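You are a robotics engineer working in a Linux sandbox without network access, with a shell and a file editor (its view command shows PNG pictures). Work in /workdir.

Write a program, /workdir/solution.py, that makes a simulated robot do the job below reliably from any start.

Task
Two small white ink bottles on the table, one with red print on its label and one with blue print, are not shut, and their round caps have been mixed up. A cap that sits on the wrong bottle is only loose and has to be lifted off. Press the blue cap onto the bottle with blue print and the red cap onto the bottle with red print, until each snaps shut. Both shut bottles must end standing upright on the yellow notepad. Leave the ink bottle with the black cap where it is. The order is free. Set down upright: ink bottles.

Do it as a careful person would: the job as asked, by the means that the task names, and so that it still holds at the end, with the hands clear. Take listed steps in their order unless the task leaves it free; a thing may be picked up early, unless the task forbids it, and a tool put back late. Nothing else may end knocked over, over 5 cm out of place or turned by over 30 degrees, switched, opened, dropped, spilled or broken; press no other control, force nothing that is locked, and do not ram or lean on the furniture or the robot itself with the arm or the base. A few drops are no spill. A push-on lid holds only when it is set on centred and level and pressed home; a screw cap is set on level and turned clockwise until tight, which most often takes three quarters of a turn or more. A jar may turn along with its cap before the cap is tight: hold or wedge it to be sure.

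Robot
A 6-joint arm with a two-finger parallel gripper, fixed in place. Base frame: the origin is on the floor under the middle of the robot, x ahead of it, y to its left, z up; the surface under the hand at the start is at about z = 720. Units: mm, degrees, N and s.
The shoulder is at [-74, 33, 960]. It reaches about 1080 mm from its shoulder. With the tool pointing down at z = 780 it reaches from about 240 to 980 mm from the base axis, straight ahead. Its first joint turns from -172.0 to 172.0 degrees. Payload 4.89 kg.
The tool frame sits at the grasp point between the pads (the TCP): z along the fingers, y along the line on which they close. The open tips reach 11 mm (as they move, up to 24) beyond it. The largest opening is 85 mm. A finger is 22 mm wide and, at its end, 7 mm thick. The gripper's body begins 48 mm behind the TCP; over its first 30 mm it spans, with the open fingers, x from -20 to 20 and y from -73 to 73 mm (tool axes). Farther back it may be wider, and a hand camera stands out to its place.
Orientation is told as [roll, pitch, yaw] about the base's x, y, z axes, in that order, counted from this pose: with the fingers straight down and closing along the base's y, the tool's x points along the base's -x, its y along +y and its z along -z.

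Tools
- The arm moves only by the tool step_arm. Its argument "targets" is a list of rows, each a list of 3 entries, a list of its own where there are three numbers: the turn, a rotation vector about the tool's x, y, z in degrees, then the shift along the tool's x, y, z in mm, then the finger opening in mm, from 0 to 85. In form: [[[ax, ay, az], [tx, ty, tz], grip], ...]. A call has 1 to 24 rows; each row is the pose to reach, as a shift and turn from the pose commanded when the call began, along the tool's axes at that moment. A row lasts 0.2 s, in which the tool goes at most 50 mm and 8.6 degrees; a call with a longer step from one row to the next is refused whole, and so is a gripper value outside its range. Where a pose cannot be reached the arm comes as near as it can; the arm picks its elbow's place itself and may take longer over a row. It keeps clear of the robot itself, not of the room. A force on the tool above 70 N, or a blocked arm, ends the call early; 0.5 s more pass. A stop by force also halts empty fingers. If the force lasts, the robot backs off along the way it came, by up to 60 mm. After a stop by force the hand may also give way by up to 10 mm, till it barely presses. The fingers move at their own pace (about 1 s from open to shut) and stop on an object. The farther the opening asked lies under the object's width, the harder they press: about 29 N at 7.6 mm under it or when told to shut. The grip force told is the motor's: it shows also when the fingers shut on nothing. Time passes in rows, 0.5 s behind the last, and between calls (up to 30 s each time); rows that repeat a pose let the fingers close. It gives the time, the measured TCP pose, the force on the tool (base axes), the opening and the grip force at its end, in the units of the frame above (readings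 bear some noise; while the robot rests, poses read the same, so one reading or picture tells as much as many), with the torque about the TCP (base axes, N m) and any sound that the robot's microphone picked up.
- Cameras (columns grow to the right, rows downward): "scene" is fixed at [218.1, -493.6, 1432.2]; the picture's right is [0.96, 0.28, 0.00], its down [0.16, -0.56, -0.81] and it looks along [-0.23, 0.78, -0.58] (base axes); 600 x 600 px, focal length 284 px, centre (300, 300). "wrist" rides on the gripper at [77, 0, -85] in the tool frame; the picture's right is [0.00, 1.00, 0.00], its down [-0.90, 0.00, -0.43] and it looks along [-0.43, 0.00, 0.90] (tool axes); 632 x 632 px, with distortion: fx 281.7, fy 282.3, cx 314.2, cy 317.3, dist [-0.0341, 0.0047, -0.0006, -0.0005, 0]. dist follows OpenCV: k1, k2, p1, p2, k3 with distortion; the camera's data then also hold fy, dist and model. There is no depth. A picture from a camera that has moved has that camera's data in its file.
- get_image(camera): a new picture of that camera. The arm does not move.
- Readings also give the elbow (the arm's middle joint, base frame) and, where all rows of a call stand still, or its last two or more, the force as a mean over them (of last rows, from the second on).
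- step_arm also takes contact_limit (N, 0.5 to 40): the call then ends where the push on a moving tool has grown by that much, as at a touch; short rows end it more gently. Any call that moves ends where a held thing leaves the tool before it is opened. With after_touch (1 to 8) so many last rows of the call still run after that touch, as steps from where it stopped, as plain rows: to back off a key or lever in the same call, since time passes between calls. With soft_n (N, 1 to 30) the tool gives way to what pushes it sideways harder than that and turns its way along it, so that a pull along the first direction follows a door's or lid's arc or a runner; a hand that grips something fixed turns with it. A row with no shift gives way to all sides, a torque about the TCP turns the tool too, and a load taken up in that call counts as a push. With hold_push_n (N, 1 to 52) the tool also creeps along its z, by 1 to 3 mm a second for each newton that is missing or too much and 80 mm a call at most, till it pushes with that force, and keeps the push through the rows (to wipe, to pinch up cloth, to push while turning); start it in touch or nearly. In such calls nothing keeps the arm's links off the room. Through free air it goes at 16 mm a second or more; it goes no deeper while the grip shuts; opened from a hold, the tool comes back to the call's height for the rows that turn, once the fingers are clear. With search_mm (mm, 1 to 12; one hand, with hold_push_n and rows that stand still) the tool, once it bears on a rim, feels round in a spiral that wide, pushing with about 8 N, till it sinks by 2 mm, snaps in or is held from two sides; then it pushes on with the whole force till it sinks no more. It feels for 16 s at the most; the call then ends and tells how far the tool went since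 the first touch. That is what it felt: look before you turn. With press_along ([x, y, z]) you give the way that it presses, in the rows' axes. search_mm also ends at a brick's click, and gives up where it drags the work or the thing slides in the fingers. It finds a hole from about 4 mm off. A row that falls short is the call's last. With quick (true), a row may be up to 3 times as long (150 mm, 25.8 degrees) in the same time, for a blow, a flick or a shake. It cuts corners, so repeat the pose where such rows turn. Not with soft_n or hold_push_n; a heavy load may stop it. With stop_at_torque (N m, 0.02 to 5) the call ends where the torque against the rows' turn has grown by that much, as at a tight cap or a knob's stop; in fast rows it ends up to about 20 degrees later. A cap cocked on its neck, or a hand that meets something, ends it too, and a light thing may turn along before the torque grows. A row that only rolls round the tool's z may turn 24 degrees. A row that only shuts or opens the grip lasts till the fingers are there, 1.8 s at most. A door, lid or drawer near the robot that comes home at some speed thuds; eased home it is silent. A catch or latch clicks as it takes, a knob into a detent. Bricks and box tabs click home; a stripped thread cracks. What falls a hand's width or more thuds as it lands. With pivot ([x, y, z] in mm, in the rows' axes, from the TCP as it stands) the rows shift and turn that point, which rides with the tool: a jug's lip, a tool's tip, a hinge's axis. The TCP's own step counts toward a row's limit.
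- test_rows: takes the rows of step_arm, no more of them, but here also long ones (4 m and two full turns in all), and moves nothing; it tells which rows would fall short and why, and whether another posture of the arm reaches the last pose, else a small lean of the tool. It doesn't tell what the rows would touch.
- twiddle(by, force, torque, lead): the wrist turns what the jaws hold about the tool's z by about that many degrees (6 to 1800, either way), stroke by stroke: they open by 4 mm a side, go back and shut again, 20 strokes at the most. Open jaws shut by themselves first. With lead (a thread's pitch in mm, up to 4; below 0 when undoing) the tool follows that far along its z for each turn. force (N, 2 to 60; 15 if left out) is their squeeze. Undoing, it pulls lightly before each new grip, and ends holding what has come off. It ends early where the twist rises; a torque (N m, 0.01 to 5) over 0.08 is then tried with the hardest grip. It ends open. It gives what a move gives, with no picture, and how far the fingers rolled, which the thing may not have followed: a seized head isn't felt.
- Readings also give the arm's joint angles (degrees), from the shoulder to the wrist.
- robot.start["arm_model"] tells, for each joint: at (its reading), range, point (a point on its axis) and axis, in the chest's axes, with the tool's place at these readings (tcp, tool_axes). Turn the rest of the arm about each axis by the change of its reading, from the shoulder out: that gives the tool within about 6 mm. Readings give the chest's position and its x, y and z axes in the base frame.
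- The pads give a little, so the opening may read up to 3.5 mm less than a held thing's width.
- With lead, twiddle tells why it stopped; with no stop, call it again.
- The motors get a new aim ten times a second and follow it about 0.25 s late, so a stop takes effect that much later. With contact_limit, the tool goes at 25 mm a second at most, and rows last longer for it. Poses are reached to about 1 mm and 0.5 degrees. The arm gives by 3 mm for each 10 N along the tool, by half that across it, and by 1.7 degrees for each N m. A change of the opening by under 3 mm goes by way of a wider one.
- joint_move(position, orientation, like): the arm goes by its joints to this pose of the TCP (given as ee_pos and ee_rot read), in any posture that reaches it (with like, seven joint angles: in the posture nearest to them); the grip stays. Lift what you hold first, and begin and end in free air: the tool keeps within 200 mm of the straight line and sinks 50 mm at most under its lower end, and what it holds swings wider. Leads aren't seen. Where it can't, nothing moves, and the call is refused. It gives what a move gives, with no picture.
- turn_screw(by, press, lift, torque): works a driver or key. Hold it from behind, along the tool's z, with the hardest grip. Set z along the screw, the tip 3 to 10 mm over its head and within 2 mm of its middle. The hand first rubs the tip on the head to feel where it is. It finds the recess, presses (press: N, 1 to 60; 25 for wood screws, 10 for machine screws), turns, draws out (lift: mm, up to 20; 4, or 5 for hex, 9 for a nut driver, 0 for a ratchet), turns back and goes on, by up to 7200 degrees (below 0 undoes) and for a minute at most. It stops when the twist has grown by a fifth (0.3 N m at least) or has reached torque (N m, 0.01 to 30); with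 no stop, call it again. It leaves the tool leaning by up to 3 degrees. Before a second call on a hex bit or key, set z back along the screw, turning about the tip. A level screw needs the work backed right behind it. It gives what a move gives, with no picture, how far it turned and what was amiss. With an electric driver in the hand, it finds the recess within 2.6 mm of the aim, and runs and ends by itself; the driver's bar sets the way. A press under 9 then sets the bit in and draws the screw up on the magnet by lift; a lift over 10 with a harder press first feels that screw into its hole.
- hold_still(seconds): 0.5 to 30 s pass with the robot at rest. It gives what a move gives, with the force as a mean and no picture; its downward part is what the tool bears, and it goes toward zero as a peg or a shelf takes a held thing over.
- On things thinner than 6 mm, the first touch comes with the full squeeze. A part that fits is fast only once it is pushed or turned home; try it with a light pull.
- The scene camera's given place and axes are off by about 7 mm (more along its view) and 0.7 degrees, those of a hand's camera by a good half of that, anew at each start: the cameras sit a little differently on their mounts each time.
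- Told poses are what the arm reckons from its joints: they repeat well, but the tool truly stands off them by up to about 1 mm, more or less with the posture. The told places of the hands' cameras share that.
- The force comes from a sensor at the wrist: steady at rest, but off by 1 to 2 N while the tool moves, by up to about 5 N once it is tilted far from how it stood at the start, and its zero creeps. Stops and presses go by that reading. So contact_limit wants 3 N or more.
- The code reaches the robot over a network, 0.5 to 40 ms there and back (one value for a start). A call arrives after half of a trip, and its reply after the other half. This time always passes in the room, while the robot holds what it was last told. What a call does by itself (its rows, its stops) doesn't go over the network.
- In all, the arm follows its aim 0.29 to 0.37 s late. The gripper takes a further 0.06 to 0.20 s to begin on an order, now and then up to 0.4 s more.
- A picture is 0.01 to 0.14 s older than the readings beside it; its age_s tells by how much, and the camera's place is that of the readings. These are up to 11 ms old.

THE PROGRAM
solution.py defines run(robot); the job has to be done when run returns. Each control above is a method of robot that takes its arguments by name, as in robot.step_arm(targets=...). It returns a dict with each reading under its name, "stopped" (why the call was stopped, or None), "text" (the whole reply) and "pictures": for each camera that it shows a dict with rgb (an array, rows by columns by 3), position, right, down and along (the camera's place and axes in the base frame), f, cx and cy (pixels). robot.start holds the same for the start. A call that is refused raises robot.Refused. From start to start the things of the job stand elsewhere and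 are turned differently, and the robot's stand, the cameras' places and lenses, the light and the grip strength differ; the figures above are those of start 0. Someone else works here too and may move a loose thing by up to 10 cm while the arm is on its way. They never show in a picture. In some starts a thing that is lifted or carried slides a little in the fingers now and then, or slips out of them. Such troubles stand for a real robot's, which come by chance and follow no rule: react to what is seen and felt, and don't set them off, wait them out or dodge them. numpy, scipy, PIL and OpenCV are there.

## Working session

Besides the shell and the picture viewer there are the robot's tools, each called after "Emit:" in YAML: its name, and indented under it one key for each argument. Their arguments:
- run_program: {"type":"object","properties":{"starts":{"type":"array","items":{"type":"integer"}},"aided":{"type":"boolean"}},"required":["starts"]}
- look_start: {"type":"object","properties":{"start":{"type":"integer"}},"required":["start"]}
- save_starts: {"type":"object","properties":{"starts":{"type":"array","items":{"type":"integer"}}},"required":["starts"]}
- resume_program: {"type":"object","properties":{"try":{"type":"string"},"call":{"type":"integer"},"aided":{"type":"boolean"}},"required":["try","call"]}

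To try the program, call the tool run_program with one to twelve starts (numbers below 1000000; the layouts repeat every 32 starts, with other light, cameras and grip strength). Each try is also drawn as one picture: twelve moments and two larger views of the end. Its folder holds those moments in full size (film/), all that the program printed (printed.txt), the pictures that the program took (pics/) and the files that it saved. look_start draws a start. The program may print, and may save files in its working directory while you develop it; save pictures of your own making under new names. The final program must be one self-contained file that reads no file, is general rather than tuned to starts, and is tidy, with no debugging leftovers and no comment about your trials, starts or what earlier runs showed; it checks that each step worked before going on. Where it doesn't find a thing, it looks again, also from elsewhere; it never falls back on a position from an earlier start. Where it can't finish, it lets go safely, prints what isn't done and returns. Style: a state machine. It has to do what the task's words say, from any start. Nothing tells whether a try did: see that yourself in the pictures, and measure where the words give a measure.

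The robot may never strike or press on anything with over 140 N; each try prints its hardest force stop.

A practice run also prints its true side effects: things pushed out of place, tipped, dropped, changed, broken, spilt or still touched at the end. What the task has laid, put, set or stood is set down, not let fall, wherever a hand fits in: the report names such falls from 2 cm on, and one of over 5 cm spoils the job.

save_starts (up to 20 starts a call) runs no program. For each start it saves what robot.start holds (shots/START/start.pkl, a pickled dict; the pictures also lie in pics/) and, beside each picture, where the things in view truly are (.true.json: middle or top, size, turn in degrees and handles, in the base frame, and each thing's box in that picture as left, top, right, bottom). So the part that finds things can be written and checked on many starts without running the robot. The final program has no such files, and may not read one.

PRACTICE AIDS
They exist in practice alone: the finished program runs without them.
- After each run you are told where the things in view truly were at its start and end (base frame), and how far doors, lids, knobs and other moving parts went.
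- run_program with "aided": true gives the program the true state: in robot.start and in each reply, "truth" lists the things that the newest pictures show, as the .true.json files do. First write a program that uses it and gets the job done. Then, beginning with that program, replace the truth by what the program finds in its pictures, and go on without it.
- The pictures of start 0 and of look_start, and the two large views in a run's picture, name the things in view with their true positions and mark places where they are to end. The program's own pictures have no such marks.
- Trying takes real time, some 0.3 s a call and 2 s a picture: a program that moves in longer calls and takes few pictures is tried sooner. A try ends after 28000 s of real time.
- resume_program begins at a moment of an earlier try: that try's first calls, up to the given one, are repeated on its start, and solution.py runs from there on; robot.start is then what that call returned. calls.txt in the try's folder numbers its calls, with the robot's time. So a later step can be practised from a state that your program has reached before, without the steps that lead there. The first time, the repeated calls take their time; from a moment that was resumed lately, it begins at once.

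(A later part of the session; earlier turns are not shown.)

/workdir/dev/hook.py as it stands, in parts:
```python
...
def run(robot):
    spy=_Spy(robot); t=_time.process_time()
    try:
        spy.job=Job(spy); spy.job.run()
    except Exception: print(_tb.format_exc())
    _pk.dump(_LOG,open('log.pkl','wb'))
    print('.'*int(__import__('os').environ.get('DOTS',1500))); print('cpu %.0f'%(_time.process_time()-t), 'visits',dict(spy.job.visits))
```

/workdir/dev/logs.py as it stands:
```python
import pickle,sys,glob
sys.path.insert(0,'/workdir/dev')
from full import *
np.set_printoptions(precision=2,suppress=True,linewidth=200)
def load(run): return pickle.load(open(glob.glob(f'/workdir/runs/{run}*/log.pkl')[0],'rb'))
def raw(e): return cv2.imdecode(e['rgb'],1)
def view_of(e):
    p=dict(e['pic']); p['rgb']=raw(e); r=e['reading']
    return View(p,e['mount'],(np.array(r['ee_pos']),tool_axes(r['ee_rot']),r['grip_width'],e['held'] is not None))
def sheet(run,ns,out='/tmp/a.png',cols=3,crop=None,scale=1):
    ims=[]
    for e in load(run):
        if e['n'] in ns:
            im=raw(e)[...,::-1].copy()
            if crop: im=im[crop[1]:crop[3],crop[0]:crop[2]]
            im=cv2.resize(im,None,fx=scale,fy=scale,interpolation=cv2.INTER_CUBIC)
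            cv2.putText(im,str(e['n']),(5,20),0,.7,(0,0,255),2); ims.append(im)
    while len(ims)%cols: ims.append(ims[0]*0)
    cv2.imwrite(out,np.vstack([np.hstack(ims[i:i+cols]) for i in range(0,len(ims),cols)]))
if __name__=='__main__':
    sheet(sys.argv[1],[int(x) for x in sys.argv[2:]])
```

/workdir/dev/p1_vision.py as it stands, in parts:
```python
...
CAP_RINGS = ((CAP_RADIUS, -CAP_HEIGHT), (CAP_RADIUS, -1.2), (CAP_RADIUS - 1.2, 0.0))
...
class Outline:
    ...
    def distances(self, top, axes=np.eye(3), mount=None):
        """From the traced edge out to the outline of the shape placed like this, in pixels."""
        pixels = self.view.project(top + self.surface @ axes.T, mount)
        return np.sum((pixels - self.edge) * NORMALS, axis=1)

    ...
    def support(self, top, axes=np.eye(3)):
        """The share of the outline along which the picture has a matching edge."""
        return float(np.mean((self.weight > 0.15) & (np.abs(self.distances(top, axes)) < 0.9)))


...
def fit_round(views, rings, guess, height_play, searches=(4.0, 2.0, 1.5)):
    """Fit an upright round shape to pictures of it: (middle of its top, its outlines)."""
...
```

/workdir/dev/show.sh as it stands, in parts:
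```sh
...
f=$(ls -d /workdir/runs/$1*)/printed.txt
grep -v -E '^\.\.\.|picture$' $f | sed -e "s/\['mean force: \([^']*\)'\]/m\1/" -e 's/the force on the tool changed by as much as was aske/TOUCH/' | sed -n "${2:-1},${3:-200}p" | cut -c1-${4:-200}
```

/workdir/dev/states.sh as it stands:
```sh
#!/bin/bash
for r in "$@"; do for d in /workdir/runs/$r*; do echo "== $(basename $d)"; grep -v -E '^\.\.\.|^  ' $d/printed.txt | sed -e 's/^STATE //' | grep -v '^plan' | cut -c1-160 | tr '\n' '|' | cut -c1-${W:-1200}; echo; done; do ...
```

Emit:
run_program:
  starts: [1,2,5,9]
  aided: true

```text
start 1: the program ran to its end; ended at 1317 s after 812 calls; force stops 0; side effects: none; picture: runs/009_start1/film.png
truly, at the start (base frame, mm): ink refill pot middle [75.0, 595.0, 748.0], turned -11.0 degrees; ink refill pot middle [250.0, 541.0, 748.0], turned 0.0 degrees; test log pad middle [117.0, 862.0, 724.0], turned -82.0 degrees; ruler middle [-140.0, 588.0, 721.0], turned 2.0 degrees; marker cap middle [-418.0, 578.0, 732.0], turned -92.0 degrees; paper strip middle [-126.0, 831.0, 724.0], its own corners [[-172.0, 682.0, 720.0], [-79.0, 683.0, 738.0], [-82.0, 980.0, 733.0], [-176.0, 979.0, 720.0]], 100% lying open; marker cap middle [-418.0, 641.0, 732.0], turned 92.0 degrees
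truly, at the end (base frame, mm): ink refill pot middle [67.0, 834.0, 756.0], turned -11.0 degrees; ink refill pot middle [145.0, 853.0, 756.0], turned 13.0 degrees; test log pad middle [117.0, 862.0, 724.0], turned -82.0 degrees; marker cap middle [-418.0, 641.0, 732.0], turned 92.0 degrees; marker cap middle [-418.0, 578.0, 732.0], turned -92.0 degrees; marker middle [-467.0, 608.0, 731.0], turned 88.0 degrees; marker middle [-473.0, 641.0, 731.0], turned 92.0 degrees; tray of untested markers middle [-470.0, 625.0, 727.0], turned 0.0 degrees; marker middle [-473.0, 578.0, 731.0], turned -92.0 degrees; marker cap middle [-522.0, 608.0, 732.0], turned 88.0 degrees; ruler middle [-140.0, 588.0, 721.0], turned 2.0 degrees; paper strip middle [-126.0, 831.0, 724.0], its own corners [[-172.0, 682.0, 720.0], [-79.0, 683.0, 738.0], [-82.0, 980.0, 733.0], [-176.0, 979.0, 720.0]], 100% lying open
 [148.2, 854.8, 778.5])]
     pad None
  #805 1305.2 p[575.4, 245.6, 1020.5] r[0.2, 0.1, 25.6] f[0.5, 0.9, 0.3] g85.1/0 ['mean force: [0.76, 0.46, 0.23]']
  #806 picture
     saw [('black', 'B', None, [460.8, 551.0, 778.5])]
  #807 1307.8 p[728.1, 319.0, 1019.8] r[-0.3, -12.1, 25.6] f[0.8, -0.2, -1.0] g85.1/0 ['mean force: [1.55, 0.2, -0.37]']
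  #808 picture
     saw []
  #809 1314.1 p[-238.3, 487.0, 1021.5] r[0.1, -0.1, 121.5] f[1.0, 0.7, -0.1] g85.1/0 ['mean force: [0.28, 0.82, 0.07]']
  #810 picture
     saw []
  #811 1316.8 p[-326.5, 630.1, 1020.1] r[-0.1, -11.9, 121.5] f[1.3, 0.6, 0.4] g85.1/0 ['mean force: [0.46, 1.55, 0.6]']
  #812 picture
     saw []
survey: not all things were found
STATE give_up red
Not done: the blue bottle isn't seen to stand on the notepad; the red bottle isn't seen to stand on the notepad.
............................................................................................................................................................................................................................................................................................................................................................................................................................................................................................................................................................................................................................................................................................................................................................................................................................................................................................................................................................................................................................................................................................................................................................................................................................................................................................................................................................................................................................................................................................................................................................
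cpu 252 visits {'survey': 16, 'calibrate': 1, 'plan': 8, 'take_cap': 2, 'set_cap': 2, 'press_cap': 2, 'take_bottle': 2, 'carry_bottle': 2, 'verify': 1, 'recover': 15}

start 2: the program ran to its end; ended at 1268 s after 810 calls; force stops 0; side effects: none; picture: runs/009_start2/film.png
truly, at the start (base frame, mm): ink refill pot middle [565.0, 609.0, 748.0], turned -114.0 degrees; ink refill pot middle [594.0, 311.0, 748.0], turned -45.0 degrees; test log pad middle [812.0, 525.0, 724.0], turned 76.0 degrees; refill pot cap middle [594.0, 311.0, 772.0], turned -45.0 degrees; refill pot cap middle [749.0, 170.0, 772.0], turned -45.0 degrees; ink refill pot middle [749.0, 170.0, 748.0], turned -45.0 degrees; refill pot cap middle [756.0, 333.0, 727.0], turned -45.0 degrees
truly, at the end (base frame, mm): ink refill pot middle [835.0, 498.0, 756.0], turned -131.0 degrees; ink refill pot middle [756.0, 512.0, 756.0], turned -39.0 degrees; test log pad middle [812.0, 525.0, 724.0], turned 76.0 degrees; marker cap middle [148.0, 811.0, 732.0], turned -137.0 degrees; marker cap middle [193.0, 855.0, 732.0], turned 47.0 degrees; marker middle [135.0, 866.0, 731.0], turned 43.0 degrees; marker middle [109.0, 850.0, 731.0], turned -137.0 degrees; tray of untested markers middle [145.0, 880.0, 727.0], turned -45.0 degrees; marker middle [154.0, 894.0, 731.0], turned 47.0 degrees; marker cap middle [96.0, 905.0, 732.0], turned 43.0 degrees; ruler middle [352.0, 621.0, 721.0], turned -43.0 degrees
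#803 1256.7 p[614.6, -143.0, 1021.7] r[-0.1, -0.1, -14.0] f[1.3, 0.5, 0.4] g85.3/0 ['mean force: [0.89, -0.17, 0.51]']
  #804 picture
     saw [('black', 'B', None, [748.3, 169.3, 778.5])]
  #805 1259.3 p[776.8, -185.6, 1019.3] r[0.2, -11.8, -14.6] f[1.3, 0.0, 0.4] g85.3/0 ['mean force: [2.49, -0.44, 0.79]']
  #806 picture
     saw []
  #807 1265.4 p[144.6, 564.7, 1016.2] r[-0.3, 0.2, 81.2] f[1.1, 0.6, 0.4] g85.3/0 ['mean force: [0.71, 0.88, 0.68]']
  #808 picture
     saw [(None, 'B', None, [133.3, 765.4, 776.0])]
  #809 1268.1 p[167.9, 732.6, 1020.0] r[0.0, -11.9, 81.7] f[1.5, -0.3, 0.8] g85.3/0 ['mean force: [1.39, 0.71, 0.91]']
  #810 picture
     saw []
survey: not all things were found
STATE give_up red
Not done: the blue bottle isn't seen to stand on the notepad; the red bottle isn't seen to stand on the notepad.
............................................................................................................................................................................................................................................................................................................................................................................................................................................................................................................................................................................................................................................................................................................................................................................................................................................................................................................................................................................................................................................................................................................................................................................................................................................................................................................................................................................................................................................................................................................................................................
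cpu 250 visits {'survey': 16, 'calibrate': 1, 'plan': 8, 'take_cap': 2, 'set_cap': 2, 'press_cap': 2, 'take_bottle': 2, 'carry_bottle': 2, 'verify': 1, 'recover': 15}

start 5: the program ran to its end; ended at 1233 s after 789 calls; force stops 0; side effects: none; picture: runs/009_start5/film.png
truly, at the start (base frame, mm): ink refill pot middle [148.0, 925.0, 748.0], turned 94.0 degrees; ink refill pot middle [250.0, 761.0, 748.0], turned 0.0 degrees; test log pad middle [323.0, 935.0, 724.0], turned 127.0 degrees; refill pot cap middle [460.0, 771.0, 772.0], turned 0.0 degrees; ink refill pot middle [460.0, 771.0, 748.0], turned 0.0 degrees; refill pot cap middle [350.0, 770.0, 727.0], turned 0.0 degrees
truly, at the end (base frame, mm): ink refill pot middle [310.0, 880.0, 756.0], turned 84.0 degrees; ink refill pot middle [358.0, 938.0, 756.0], turned -5.0 degrees; test log pad middle [323.0, 935.0, 724.0], turned 127.0 degrees; marker cap middle [-418.0, 678.0, 732.0], turned -92.0 degrees; marker cap middle [-418.0, 741.0, 732.0], turned 92.0 degrees; marker middle [-467.0, 708.0, 731.0], turned 88.0 degrees; marker middle [-473.0, 678.0, 731.0], turned -92.0 degrees; tray of untested markers middle [-470.0, 725.0, 727.0], turned 0.0 degrees; marker middle [-473.0, 741.0, 731.0], turned 92.0 degrees; marker cap middle [-522.0, 708.0, 732.0], turned 88.0 degrees; ruler middle [-140.0, 688.0, 721.0], turned 2.0 degrees
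60.3, 940.7, 778.5]), ('black', 'B', None, [458.0, 772.0, 778.5])]
     pad None
  #782 1221.5 p[566.0, 261.5, 1023.0] r[-0.2, 0.3, 27.3] f[0.5, -0.2, 0.1] g84.8/0 ['mean force: [0.6, -0.76, 0.28]']
  #783 picture
     saw []
  #784 1224.0 p[716.7, 340.2, 1021.1] r[0.0, -12.2, 27.2] f[0.3, 0.2, 0.2] g84.8/0 ['mean force: [1.29, 0.43, 0.63]']
  #785 picture
     saw []
  #786 1230.0 p[-254.0, 473.3, 1019.1] r[-0.2, 0.1, 123.6] f[0.8, -0.3, 0.0] g84.8/0 ['mean force: [-0.16, -0.03, 0.58]']
  #787 picture
     saw []
  #788 1232.7 p[-345.7, 619.1, 1020.0] r[0.2, -12.0, 123.2] f[0.3, -0.6, 0.2] g84.8/0 ['mean force: [0.08, 0.39, 0.4]']
  #789 picture
     saw []
survey: not all things were found
STATE give_up red
Not done: the blue bottle isn't seen to stand on the notepad; the red bottle isn't seen to stand on the notepad.
............................................................................................................................................................................................................................................................................................................................................................................................................................................................................................................................................................................................................................................................................................................................................................................................................................................................................................................................................................................................................................................................................................................................................................................................................................................................................................................................................................................................................................................................................................................................................................
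cpu 239 visits {'survey': 16, 'calibrate': 1, 'plan': 8, 'take_cap': 2, 'set_cap': 2, 'press_cap': 2, 'take_bottle': 2, 'carry_bottle': 2, 'verify': 1, 'recover': 15}

start 9: the program ran to its end; ended at 700 s after 465 calls; force stops 0; side effects: none; picture: runs/009_start9/film.png
truly, at the start (base frame, mm): ink refill pot middle [108.0, 796.0, 748.0], turned 73.0 degrees; ink refill pot middle [264.0, 700.0, 748.0], turned 0.0 degrees; test log pad middle [371.0, 961.0, 724.0], turned -145.0 degrees; refill pot cap middle [264.0, 700.0, 772.0], turned 0.0 degrees; ruler middle [-90.0, 688.0, 721.0], turned 2.0 degrees
truly, at the end (base frame, mm): ink refill pot middle [370.0, 899.0, 756.0], turned 58.0 degrees; ink refill pot middle [349.0, 971.0, 756.0], turned 1.0 degrees; test log pad middle [371.0, 961.0, 724.0], turned -145.0 degrees; refill pot cap middle [370.0, 899.0, 780.0], turned -2.0 degrees; refill pot cap middle [349.0, 971.0, 780.0], turned -5.0 degrees; marker cap middle [185.0, 1096.0, 846.0], turned 46.0 degrees; marker cap middle [197.0, 1110.0, 848.0], turned 41.0 degrees; marker cap middle [195.0, 1126.0, 848.0], turned -71.0 degrees; marker cap middle [180.0, 1115.0, 848.0], turned 21.0 degrees; refill pot cap middle [474.0, 710.0, 772.0], turned 0.0 degrees; marker middle [183.0, 1114.0, 794.0], turned 41.0 degrees; marker middle [170.0, 1104.0, 794.0], turned 46.0 degrees; ink refill pot middle [474.0, 710.0, 748.0], turned 0.0 degrees; pen cup middle [171.0, 1119.0, 773.0], turned 0.0 degrees
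p[343.1, 951.3, 930.8] r[0.0, -30.1, 73.4] f[1.4, -2.1, -0.7] g85.3/0 ['mean force: [0.65, -1.19, -0.47]']
  #461 picture
     saw [('blue', 'B', 'blue', [371.1, 898.7, 786.5]), ('red', 'B', 'red', [349.7, 971.2, 786.5])]
  #462 697.5 p[354.5, 929.5, 1023.3] r[0.0, -30.2, 72.4] f[0.2, -1.4, -1.5] g85.3/0 ['mean force: [0.08, -1.73, -1.25]']
  #463 picture
     saw [('blue', 'B', 'blue', [371.3, 898.7, 786.5]), ('red', 'B', 'red', [349.8, 971.0, 786.5])]
  #464 699.7 p[364.7, 918.3, 1072.7] r[-0.3, -29.8, 72.1] f[-0.2, -1.7, -2.3] g85.3/0 ['mean force: [-0.06, -1.96, -1.86]']
  #465 picture
     saw [('blue', 'B', 'blue', [372.1, 901.0, 778.5]), ('red', 'B', 'red', [350.1, 975.1, 778.5])]
     pad (array([366.44, 968.23, 728.  ]), array([145.9 , 188.86]), 35.21759033203125)
Both bottles are shut and stand on the notepad.
............................................................................................................................................................................................................................................................................................................................................................................................................................................................................................................................................................................................................................................................................................................................................................................................................................................................................................................................................................................................................................................................................................................................................................................................................................................................................................................................................................................................................................................................................................................................................................
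cpu 124 visits {'survey': 10, 'calibrate': 1, 'plan': 12, 'take_cap': 3, 'set_cap': 2, 'press_cap': 2, 'recover': 7, 'take_bottle': 2, 'carry_bottle': 2, 'verify': 3}
```

```bash
cd /workdir && sed -i "s/print('.'\*int(__import__('os').environ.get('DOTS',1500)))/print('.'*2900)/" dev/hook.py && W=700 dev/states.sh 009_start1 009_start2 009_start5; W=2000 dev/states.sh 009_start9; grep -n -E "^STATE|^[a-z_]*:" runs/009_start9/printed.txt | head -50 | tr '\n' ' '
```

```text
== 009_start1
survey None|calibrate None|take_cap blue|set_cap blue|press_cap blue|take_cap red|set_cap red|press_cap red|take_bottle blue|carry_bottle blue|take_bottle red|carry_bottle red|verify red|survey red|survey: not all things were found|recover red|survey red|survey: not all things were found|recover red|survey red|survey: not all things were found|recover red|survey red|survey: not all things were found|recover red|survey red|survey: not all things were found|recover red|survey red|survey: not all things were found|recover red|survey red|survey: not all things were found|recover red|survey red|survey: not all things were found|recover red|survey red|survey: not all things were found|recover red|

== 009_start2
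survey None|calibrate None|take_cap blue|set_cap blue|press_cap blue|take_cap red|set_cap red|press_cap red|take_bottle blue|carry_bottle blue|take_bottle red|carry_bottle red|verify red|survey red|survey: not all things were found|recover red|survey red|survey: not all things were found|recover red|survey red|survey: not all things were found|recover red|survey red|survey: not all things were found|recover red|survey red|survey: not all things were found|recover red|survey red|survey: not all things were found|recover red|survey red|survey: not all things were found|recover red|survey red|survey: not all things were found|recover red|survey red|survey: not all things were found|recover red|

== 009_start5
survey None|calibrate None|take_cap blue|set_cap blue|press_cap blue|take_cap red|set_cap red|press_cap red|take_bottle blue|carry_bottle blue|take_bottle red|carry_bottle red|verify red|survey red|survey: not all things were found|recover red|survey red|survey: not all things were found|recover red|survey red|survey: not all things were found|recover red|survey red|survey: not all things were found|recover red|survey red|survey: not all things were found|recover red|survey red|survey: not all things were found|recover red|survey red|survey: not all things were found|recover red|survey red|survey: not all things were found|recover red|survey red|survey: not all things were found|recover red|

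== 009_start9
survey None|calibrate None|take_cap blue|set_cap blue|press_cap blue|take_cap red|take_cap: a thing has moved|recover red|survey red|take_cap red|set_cap red|press_cap red|take_bottle blue|carry_bottle blue|take_bottle red|carry_bottle red|verify red|survey red|survey: not all things were found|recover red|survey red|survey: not all things were found|recover red|survey red|survey: not all things were found|recover red|survey red|survey: not all things were found|recover red|survey red|verify red|survey red|survey: not all things were found|recover red|survey red|survey: not all things were found|recover red|survey red|verify red|Both bottles are shut and stand on the notepad.|cpu 124 visits {'survey': 10, 'calibrate': 1, 'plan': 12, 'take_cap': 3, 'set_cap': 2, 'press_cap': 2, 'recover': 7, 'take_bottle': 2, 'carry_bottle': 2, 'verif|

1:STATE survey None 15:STATE calibrate None 38:STATE plan None 39:STATE take_cap blue 57:STATE plan blue 58:STATE set_cap blue 71:STATE press_cap blue 75:STATE plan blue 76:STATE take_cap red 91:take_cap: a thing has moved 92:STATE recover red 94:STATE survey red 105:STATE plan red 106:STATE take_cap red 124:STATE plan red 125:STATE set_cap red 140:STATE press_cap red 144:STATE plan red 145:STATE take_bottle blue 166:STATE carry_bottle blue 173:STATE plan blue 174:STATE take_bottle red 195:STATE carry_bottle red 203:STATE plan red 204:STATE verify red 224:STATE plan red 225:STATE survey red 298:survey: not all things were found 299:STATE recover red 300:STATE survey red 370:survey: not all things were found 371:STATE recover red 372:STATE survey red 445:survey: not all things were found 446:STATE recover red 447:STATE survey red 520:survey: not all things were found 521:STATE recover red 522:STATE survey red 540:STATE plan red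 541:STATE verify red 561:STATE plan red 562:STATE survey red 632:survey: not all things were found 633:STATE recover red 634:STATE survey red 707:survey: not all things were found 708:STATE recover red 709:STATE survey red 743:STATE plan red 
```

```bash
cd /workdir && grep -v picture$ runs/009_start9/printed.txt | sed -n '40,125p' | sed -e "s/\['mean force: \([^']*\)'\]//" -e 's/the force on the tool changed by as much as was ask/TOUCH/' | cut -c1-190; for s in 1 2 5; do sed -n '/STATE set_cap/,/STATE plan/p' runs/009_start$s/printed.txt | grep -E "stopped|held|measured|STATE"| sed -e 's/the force on the tool changed by as much as was ask/TOUCH/' | cut -c1-190; done
```

```text
  #35 45.0 p[264.9, 700.4, 805.3] r[0.0, 0.0, 73.4] f[0.7, -1.3, -0.8] g31.6/31  TRUE cap in hand [ 0.64  0.75 17.3 ] tilt 0
STATE plan blue
STATE set_cap blue
  #36 46.4 p[264.8, 700.5, 822.2] r[0.0, 0.0, 73.4] f[-0.1, -1.3, -0.8] g31.6/31  TRUE cap in hand [ 0.71  0.62 17.2 ] tilt 0
  #37 48.8 p[161.1, 836.4, 822.3] r[0.1, -0.2, 86.6] f[0.5, -0.9, -1.0] g31.6/31  TRUE cap in hand [ 0.47  0.05 17.3 ] tilt 0
  #39 50.7 p[61.8, 842.0, 822.2] r[0.1, -0.2, 86.6] f[0.2, -0.4, -1.1] g31.6/31  TRUE cap in hand [ 0.11  0.77 17.2 ] tilt 0
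     measured None [109.15 796.38 776.96]
     held [-0.21 -0.84 10.64] None
  #41 52.5 p[107.8, 796.8, 855.8] r[-0.1, 0.3, 86.6] f[0.2, -0.6, -1.4] g31.6/31  TRUE cap in hand [ 0.7  -0.22 16.8 ] tilt 0
     held [-0.08 -1.14 10.51] None
  #43 55.4 p[107.8, 796.6, 804.5] r[-0.1, 0.3, 86.6] f[0.1, -0.9, -1.1] g31.6/31  TRUE cap in hand [ 0.5 -0.2 17.5] tilt 0
  #44 59.5 p[108.4, 796.4, 790.6] r[-0.1, 0.3, 86.6] f[0.4, -0.2, -0.1] g31.6/31 ['stopped in row 18: TOUCH'] TRUE cap in hand [ 1.33  0.35 17.61] tilt 0
STATE press_cap blue
  #45 62.6 p[108.8, 796.7, 789.3] r[0.0, 0.1, 86.6] f[0.7, -0.7, -0.1] g31.6/31 ['heard: snap', 'stopped in row 12: TOUCH'] TRUE cap in hand [ 0.72  0.76 17.3 ] tilt 0
  #46 64.0 p[108.6, 796.8, 788.4] r[0.0, 0.1, 86.6] f[0.5, -0.5, -0.8] g51.7/0  TRUE cap in hand [ 0.81  0.55 16.4 ] tilt 0
  #47 65.6 p[108.7, 795.7, 818.4] r[0.0, 0.1, 86.6] f[0.4, -2.1, -0.7] g51.7/0 
STATE plan blue
STATE take_cap red
  #48 67.6 p[255.8, 672.8, 903.0] r[0.0, -19.9, 73.6] f[0.2, -1.6, -0.7] g85.3/0 
     saw [('blue', 'B', 'blue', [109.2, 797.0, 778.5]), ('red', '-', None, [401.6, 769.9, 733.4]), (None, 'B', 'red', [265.3, 700.4, 776.0])]
  #50 69.8 p[390.6, 743.8, 860.0] r[-0.1, -20.4, 66.0] f[0.1, -1.4, -0.5] g85.3/0 
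     saw [('red', '-', None, [401.1, 770.3, 733.4]), (None, 'B', 'red', [264.3, 700.5, 776.0]), ('black', 'B', None, [475.4, 710.2, 778.5])]
  #52 72.0 p[456.9, 803.8, 818.9] r[0.0, 0.2, 81.3] f[-0.5, -0.3, -0.4] g52.4/0 
  #54 73.7 p[357.9, 820.3, 819.1] r[0.0, 0.2, 81.3] f[0.9, -1.5, -0.5] g52.4/0 
     measured red [401.24 770.58 733.41]
  #56 75.2 p[401.2, 770.6, 819.0] r[0.0, 0.2, 81.3] f[0.3, -0.4, -1.3] g52.4/0 
  #57 79.6 p[401.7, 770.7, 744.8] r[0.0, 0.2, 81.3] f[0.7, -0.2, -0.1] g52.4/0 
take_cap: a thing has moved
STATE recover red
  #59 82.3 p[401.5, 770.4, 818.8] r[0.0, 0.2, 81.3] f[0.2, -0.9, -1.1] g52.4/0 
STATE survey red
  #60 84.9 p[240.0, 541.0, 1020.0] r[-0.1, 0.1, 71.5] f[0.1, -1.2, -1.3] g85.3/0 
     saw [('red', '-', None, [401.8, 769.5, 733.4]), (None, 'B', None, [265.6, 700.0, 776.0])]
  #62 87.3 p[294.3, 701.6, 1020.4] r[0.2, -12.1, 71.3] f[0.6, -1.7, -1.1] g85.3/0 
     saw [('blue', 'B', 'blue', [109.4, 797.0, 778.5]), ('red', '-', None, [401.3, 770.3, 733.4]), (None, 'B', None, [265.2, 701.1, 776.0]), ('black', 'B', None, [475.3, 710.1, 778.5])]
  #64 89.8 p[257.3, 673.6, 873.1] r[-0.2, -19.9, 73.8] f[0.7, -0.7, -0.4] g85.3/0 
     saw [('red', '-', None, [401.6, 769.9, 733.4]), (None, 'B', 'red', [265.4, 700.5, 776.0])]
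     pad (array([365.97, 966.81, 728.  ]), array([147.39, 188.28]), 35.13419342041015)
STATE plan red
STATE take_cap red
  #66 91.3 p[257.2, 673.2, 901.9] r[0.1, -20.3, 73.7] f[1.2, -2.0, -1.0] g85.3/0 
     saw [('blue', 'B', 'blue', [109.4, 797.0, 778.5]), ('red', '-', None, [401.5, 769.9, 733.4]), (None, 'B', 'red', [265.4, 700.5, 776.0])]
  #68 93.5 p[390.1, 743.3, 859.5] r[0.2, -19.8, 66.1] f[-0.3, -1.6, -0.5] g85.3/0 
     saw [('red', '-', None, [401.2, 770.5, 733.4]), (None, 'B', 'red', [264.3, 700.6, 776.0]), ('black', 'B', None, [475.5, 710.4, 778.5])]
  #70 95.6 p[457.3, 804.4, 818.1] r[-0.1, 0.1, 81.1] f[1.2, -1.7, -0.8] g52.4/0 
  #72 97.3 p[357.9, 820.5, 819.7] r[-0.1, 0.0, 81.0] f[0.3, -0.7, -0.7] g52.4/0 
     measured red [401.21 770.52 732.94]
  #74 98.8 p[400.9, 769.6, 818.7] r[-0.1, 0.0, 81.0] f[0.8, -0.5, -0.6] g52.4/0 
  #75 103.2 p[401.4, 770.9, 744.6] r[-0.1, 0.0, 81.0] f[0.8, -1.1, -1.3] g52.4/0 
  #77 104.9 p[401.5, 771.0, 744.8] r[-0.1, 0.0, 81.0] f[0.6, -1.0, -0.7] g32.0/31 
     grasped [ 0.45  0.21 11.5 ]
  #78 107.1 p[401.8, 771.2, 760.7] r[-0.1, 0.0, 81.0] f[1.2, -0.8, -0.7] g32.0/30  TRUE cap in hand [ 1.31  0.64 18.7 ] tilt 0
STATE plan red
STATE set_cap red
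  #79 109.5 p[401.7, 771.0, 822.1] r[-0.1, 0.0, 81.0] f[0.3, -1.3, -1.1] g32.0/31  TRUE cap in hand [ 1.1   0.57 18.1 ] tilt 0
  #80 111.4 p[323.4, 726.9, 822.9] r[-0.2, 0.1, 73.7] f[0.7, -0.5, -1.0] g32.0/31  TRUE cap in hand [ 0.94  0.19 17.9 ] tilt 0
  #82 113.3 p[228.3, 754.9, 823.0] r[0.3, -0.1, 73.7] f[1.0, -0.7, -1.3] g32.0/31  TRUE cap in hand [ 0.98 -0.06 18.  ] tilt 0
     measured None [265.1  700.46 777.2 ]
     held [-0.09 -0.77 11.58] None
  #84 115.0 p[264.0, 699.9, 855.7] r[0.2, 0.0, 73.6] f[0.6, -0.5, -0.6] g32.0/31  TRUE cap in hand [ 1.15  0.64 17.7 ] tilt 0
     held [ 0.24 -0.91 11.27] None
  #86 117.9 p[264.5, 702.1, 806.0] r[0.2, 0.0, 73.7] f[0.1, -0.8, -0.3] g32.0/30  TRUE cap in hand [ 1.2   0.11 18.  ] tilt 0
  #87 119.1 p[265.0, 701.3, 803.8] r[0.2, 0.0, 73.7] f[0.0, -1.0, -0.2] g32.0/31  TRUE cap in hand [ 1.53  0.53 17.8 ] tilt 0
  #88 120.3 p[264.5, 701.1, 804.8] r[0.2, 0.0, 73.7] f[0.7, -1.0, -0.7] g32.0/31  TRUE cap in hand [ 1.2   0.11 17.8 ] tilt 0
  #89 124.5 p[264.7, 701.4, 791.4] r[0.2, 0.0, 73.7] f[0.8, -1.0, 0.2] g32.0/30 ['stopped in row 18: TOUCH'] TRUE cap in hand [ 1.54  0.21 18.4 ] tilt 0
STATE press_cap red
  #90 127.6 p[264.9, 701.5, 789.0] r[0.1, -0.4, 73.5] f[0.0, -1.1, -0.6] g31.6/30 ['heard: snap', 'stopped in row 12: TOUCH'] TRUE cap in hand [ 0.85  0.69 17.  ] tilt 0
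  #91 129.1 p[264.9, 701.5, 789.0] r[0.1, -0.4, 73.5] f[0.2, -0.9, -0.8] g51.7/0  TRUE cap in hand [ 0.85  0.69 17.  ] tilt 0
  #92 130.7 p[264.3, 700.6, 818.9] r[0.1, -0.4, 73.6] f[0.2, -0.3, -1.1] g51.7/0 
STATE plan red
STATE take_bottle blue
  #93 133.3 p[352.0, 927.6, 1023.3] r[-0.2, -30.1, 72.5] f[0.5, -2.1, -2.1] g85.3/0 
     saw []
     pad (array([366.9 , 968.03, 728.  ]), array([146.3 , 188.98]), 35.09581756591797)
  #95 136.2 p[108.8, 767.4, 905.8] r[0.2, -20.0, 86.6] f[0.7, -1.6, -0.1] g85.3/0 
     saw [('blue', 'B', 'blue', [109.7, 796.5, 778.5]), ('red', 'B', 'red', [265.8, 700.6, 778.5])]
  #97 138.1 p[163.7, 858.2, 851.1] r[0.0, -18.0, 86.2] f[0.4, -1.7, -0.7] g52.4/0 
  #99 139.8 p[63.8, 864.2, 851.4] r[0.0, -18.0, 86.3] f[0.7, -1.9, -1.6] g52.4/0 
     measured blue [109.53 796.25 778.99]
  #101 141.3 p[109.3, 793.2, 820.3] r[0.0, -18.0, 86.3] f[0.5, -1.9, -0.7] g52.4/0 
  #102 143.6 p[109.6, 793.5, 792.5] r[0.0, -18.0, 86.3] f[0.1, -2.8, -0.3] g52.4/0 
  #104 145.2 p[109.6, 793.4, 792.6] r[0.0, -18.0, 86.3] f[0.1, -2.7, -0.3] g31.6/31 
     grasped [ 1.47  0.29 13.74]
  #105 147.7 p[109.9, 793.3, 811.9] r[0.0, -18.0, 86.3] f[0.3, -1.7, -1.6] g31.6/31  TRUE cap in hand [ 3.89  0.07 20.71] tilt 0
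     held [ 1.04 -0.84 13.97] None
STATE carry_bottle blue
STATE set_cap blue
     measured None [ 75.41 595.04 776.69]
     held [ 0.07 -0.63 10.35] None
     held [ 0.15 -0.65 10.43] None
  #44 61.5 p[74.4, 595.0, 790.5] r[-0.1, 0.1, 88.7] f[-0.1, 0.4, 1.4] g31.7/32 ['stopped in row 17: TOUCH'] TRUE cap in hand [-0.02  0.43 17.5 ] tilt 0
STATE press_cap blue
  #45 64.2 p[74.3, 595.7, 789.3] r[-0.1, 0.0, 88.7] f[0.4, 0.6, 1.4] g31.7/32 ['heard: snap', 'stopped in row 11: TOUCH'] TRUE cap in hand [ 0.68 -0.69 17.3 ] tilt 0
STATE plan blue
STATE set_cap red
     measured None [250.48 541.   776.48]
     held [-0.55 -0.64 10.76] None
     held [-0.48 -0.84 10.83] None
  #69 100.8 p[249.8, 541.2, 790.7] r[0.0, -0.1, 70.5] f[-0.3, -0.1, 1.3] g32.0/32 ['stopped in row 16: TOUCH'] TRUE cap in hand [ 0.15 -0.26 17.7 ] tilt 0
STATE press_cap red
  #70 103.5 p[250.0, 541.5, 789.4] r[0.0, -0.1, 70.5] f[-0.2, -0.3, 2.3] g32.0/32 ['heard: snap', 'stopped in row 11: TOUCH'] TRUE cap in hand [ 0.5  -0.17 17.4 ] tilt 0
STATE plan red
STATE set_cap blue
     measured None [563.85 607.97 776.38]
     held [-0.06 -0.12 10.84] None
     held [ 0.02 -0.01 10.61] None
  #44 60.2 p[564.2, 607.8, 790.0] r[0.1, 0.1, 50.4] f[0.6, 1.0, 1.3] g31.6/27 ['stopped in row 17: TOUCH'] TRUE cap in hand [-0.69 -0.52 17.  ] tilt 0
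STATE press_cap blue
  #45 63.0 p[564.5, 608.2, 788.8] r[0.1, 0.1, 50.4] f[1.7, 0.3, 1.8] g31.6/27 ['heard: snap', 'stopped in row 12: TOUCH'] TRUE cap in hand [-0.96  0.1  16.8 ] tilt 0
STATE plan blue
STATE set_cap red
     measured None [592.89 310.48 776.73]
     held [ 0.07 -0.54 12.4 ] None
     held [-0.12 -0.43 11.99] None
  #69 99.5 p[592.0, 310.6, 791.8] r[-0.3, 0.0, 30.6] f[0.7, 1.0, 1.7] g31.6/27 ['stopped in row 17: TOUCH'] TRUE cap in hand [-1.06 -0.07 18.8 ] tilt 0
STATE press_cap red
  #70 102.2 p[592.4, 310.8, 790.6] r[-0.2, -0.3, 30.7] f[0.0, -0.5, 2.7] g31.6/27 ['heard: snap', 'stopped in row 11: TOUCH'] TRUE cap in hand [-0.52 -0.07 18.6 ] tilt 0
STATE plan red
STATE set_cap blue
     measured None [146.28 924.82 776.16]
     held [ 0.63  0.32 11.56] None
     held [ 0.81  0.42 11.46] None
  #42 58.5 p[146.3, 923.2, 791.3] r[0.0, -11.6, 84.6] f[0.3, 0.4, 1.2] g31.3/22 ['stopped in row 17: TOUCH'] TRUE cap in hand [ 1.77 -1.52 18.32] tilt 0
STATE press_cap blue
  #43 61.8 p[146.7, 923.4, 790.0] r[0.0, -11.7, 84.6] f[0.3, 0.0, 2.8] g31.3/22 ['heard: snap', 'stopped in row 12: TOUCH'] TRUE cap in hand [ 1.97 -1.14 17.97] tilt 0
STATE plan blue
STATE set_cap red
     measured None [247.91 761.18 776.78]
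     held [-0.84  0.21 11.67] None
     held [-0.6   0.31 11.54] None
  #69 101.8 p[248.0, 760.1, 791.5] r[0.0, -0.7, 76.3] f[0.3, 0.0, 0.4] g32.1/22 ['stopped in row 17: TOUCH'] TRUE cap in hand [-0.89 -0.76 18.51] tilt 1
STATE press_cap red
STATE plan red
```

```bash
cd /workdir && grep -A6 "STATE press_cap red" runs/009_start5/printed.txt | cut -c1-220; cat > /tmp/v.py <<'E'
import sys; sys.path.insert(0,'/workdir/dev')
from logs import *
L={e['n']:e for e in load('009_start9')}
vs=[view_of(L[n]) for n in (53,55,58)]
top,o=fit_round(vs,CAP_RINGS,np.array([401.24,770.58,733.41]),20.0,(2.5,1.5))
print(top,[x.support(top) for x in o]); print(o[2].distances(top).round(1)); print(o[2].weight.round(1))
vs=[view_of(L[n]) for n in (71,73,76)]
top,o=fit_round(vs,CAP_RINGS,np.array([401.21,770.52,732.94]),20.0,(2.5,1.5))
print(top,[x.support(top) for x in o]); print(o[2].distances(top).round(1)); print(o[2].weight.round(1))
sheet('009_start9',(55,58,76),crop=(165,250,465,550),scale=2)
E
python3 /tmp/v.py
```

```text
STATE press_cap red
  #70 104.8 p[248.5, 761.2, 788.5] r[-0.1, -1.1, 76.4] f[0.2, -0.8, 16.6] g31.6/22 ['heard: snap'] TRUE cap in hand [-0.81 -1.24 16.52] tilt 0
  #71 106.6 p[248.3, 761.3, 787.6] r[-0.1, -1.2, 76.3] f[0.5, 0.0, 0.5] g52.1/0 ['mean force: [0.44, -0.07, 0.73]'] TRUE cap in hand [-0.76 -1.46 15.62] tilt 0
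  #72 108.5 p[247.9, 760.3, 809.9] r[-0.3, -0.7, 76.3] f[0.0, -0.3, -0.1] g52.1/0 ['mean force: [-0.02, -0.43, -0.12]']
STATE plan red
STATE take_bottle blue
  #73 109.7 p[248.1, 760.4, 818.8] r[-0.3, -0.7, 76.3] f[0.1, -0.1, -0.6] g52.1/0 ['mean force: [-0.11, -0.24, -0.56]']
[401.22 770.63 733.67] [0.9833333333333333, 0.95, 0.5666666666666667]
[-0.4 -1.7 -0.9 -0.1  1.   0.6  0.3 -0.2 -1.  -0.5 -0.  -0.5 -0.1 -0.2 -0.2  0.1  0.1 -0.  -0.4  0.   0.   0.8  1.   1.2  1.6  1.7  1.7  1.7  0.   0.1  0.6 -0.1  0.6  0.2  1.3  1.   0.5  0.6  0.7
  0.8  0.7  0.7  0.7  0.7  0.7  0.7  0.6  0.5  0.4  0.3  0.2  0.3  0.3  0.  -0.   0.9  1.8 -1.   1.8  0.4]
[0.  0.  0.  0.  0.  0.  0.3 0.2 0.3 0.4 0.3 0.5 0.5 0.5 0.4 0.3 0.1 0.1 0.4 0.7 0.6 0.4 0.5 0.3 0.2 0.  0.  0.  0.  0.2 0.  0.  0.  0.5 0.6 1.  1.  1.  1.  1.  1.  1.  1.  1.  1.  1.  1.  1.  1.
 1.  1.  1.  1.  1.  1.  0.6 0.  0.3 0.  0. ]
[401.24 770.59 733.3 ] [1.0, 0.9166666666666666, 0.6166666666666667]
[-1.7 -1.7 -0.2  0.6  1.2  0.7  0.6  0.2  0.2 -0.2 -0.1 -0.5 -0.6 -0.9 -0.1 -0.6 -0.1 -0.8 -1.  -0.9 -0.6 -0.2  0.1  0.7  0.8  0.9  1.4 -1.1 -1.  -0.5 -0.1 -0.1 -0.4 -0.5  0.9  0.7  0.4  0.4  0.7
  0.7  0.7  0.6  0.8  0.8  0.9  0.9  1.   0.8  0.9  0.8  0.5  0.7  0.6  0.4  0.4  1.   1.8 -0.6 -0.6  0.6]
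[0.  0.  0.  0.  0.  0.  0.2 0.2 0.4 0.5 0.5 0.5 0.7 0.5 0.2 0.3 0.1 0.2 0.5 0.6 0.7 0.3 0.3 0.4 0.3 0.3 0.  0.  0.1 0.1 0.  0.1 0.6 0.6 0.7 1.  1.  1.  1.  1.  1.  1.  1.  1.  1.  1.  1.  1.  1.
 1.  1.  1.  1.  1.  1.  0.8 0.  0.2 0.1 0. ]
```

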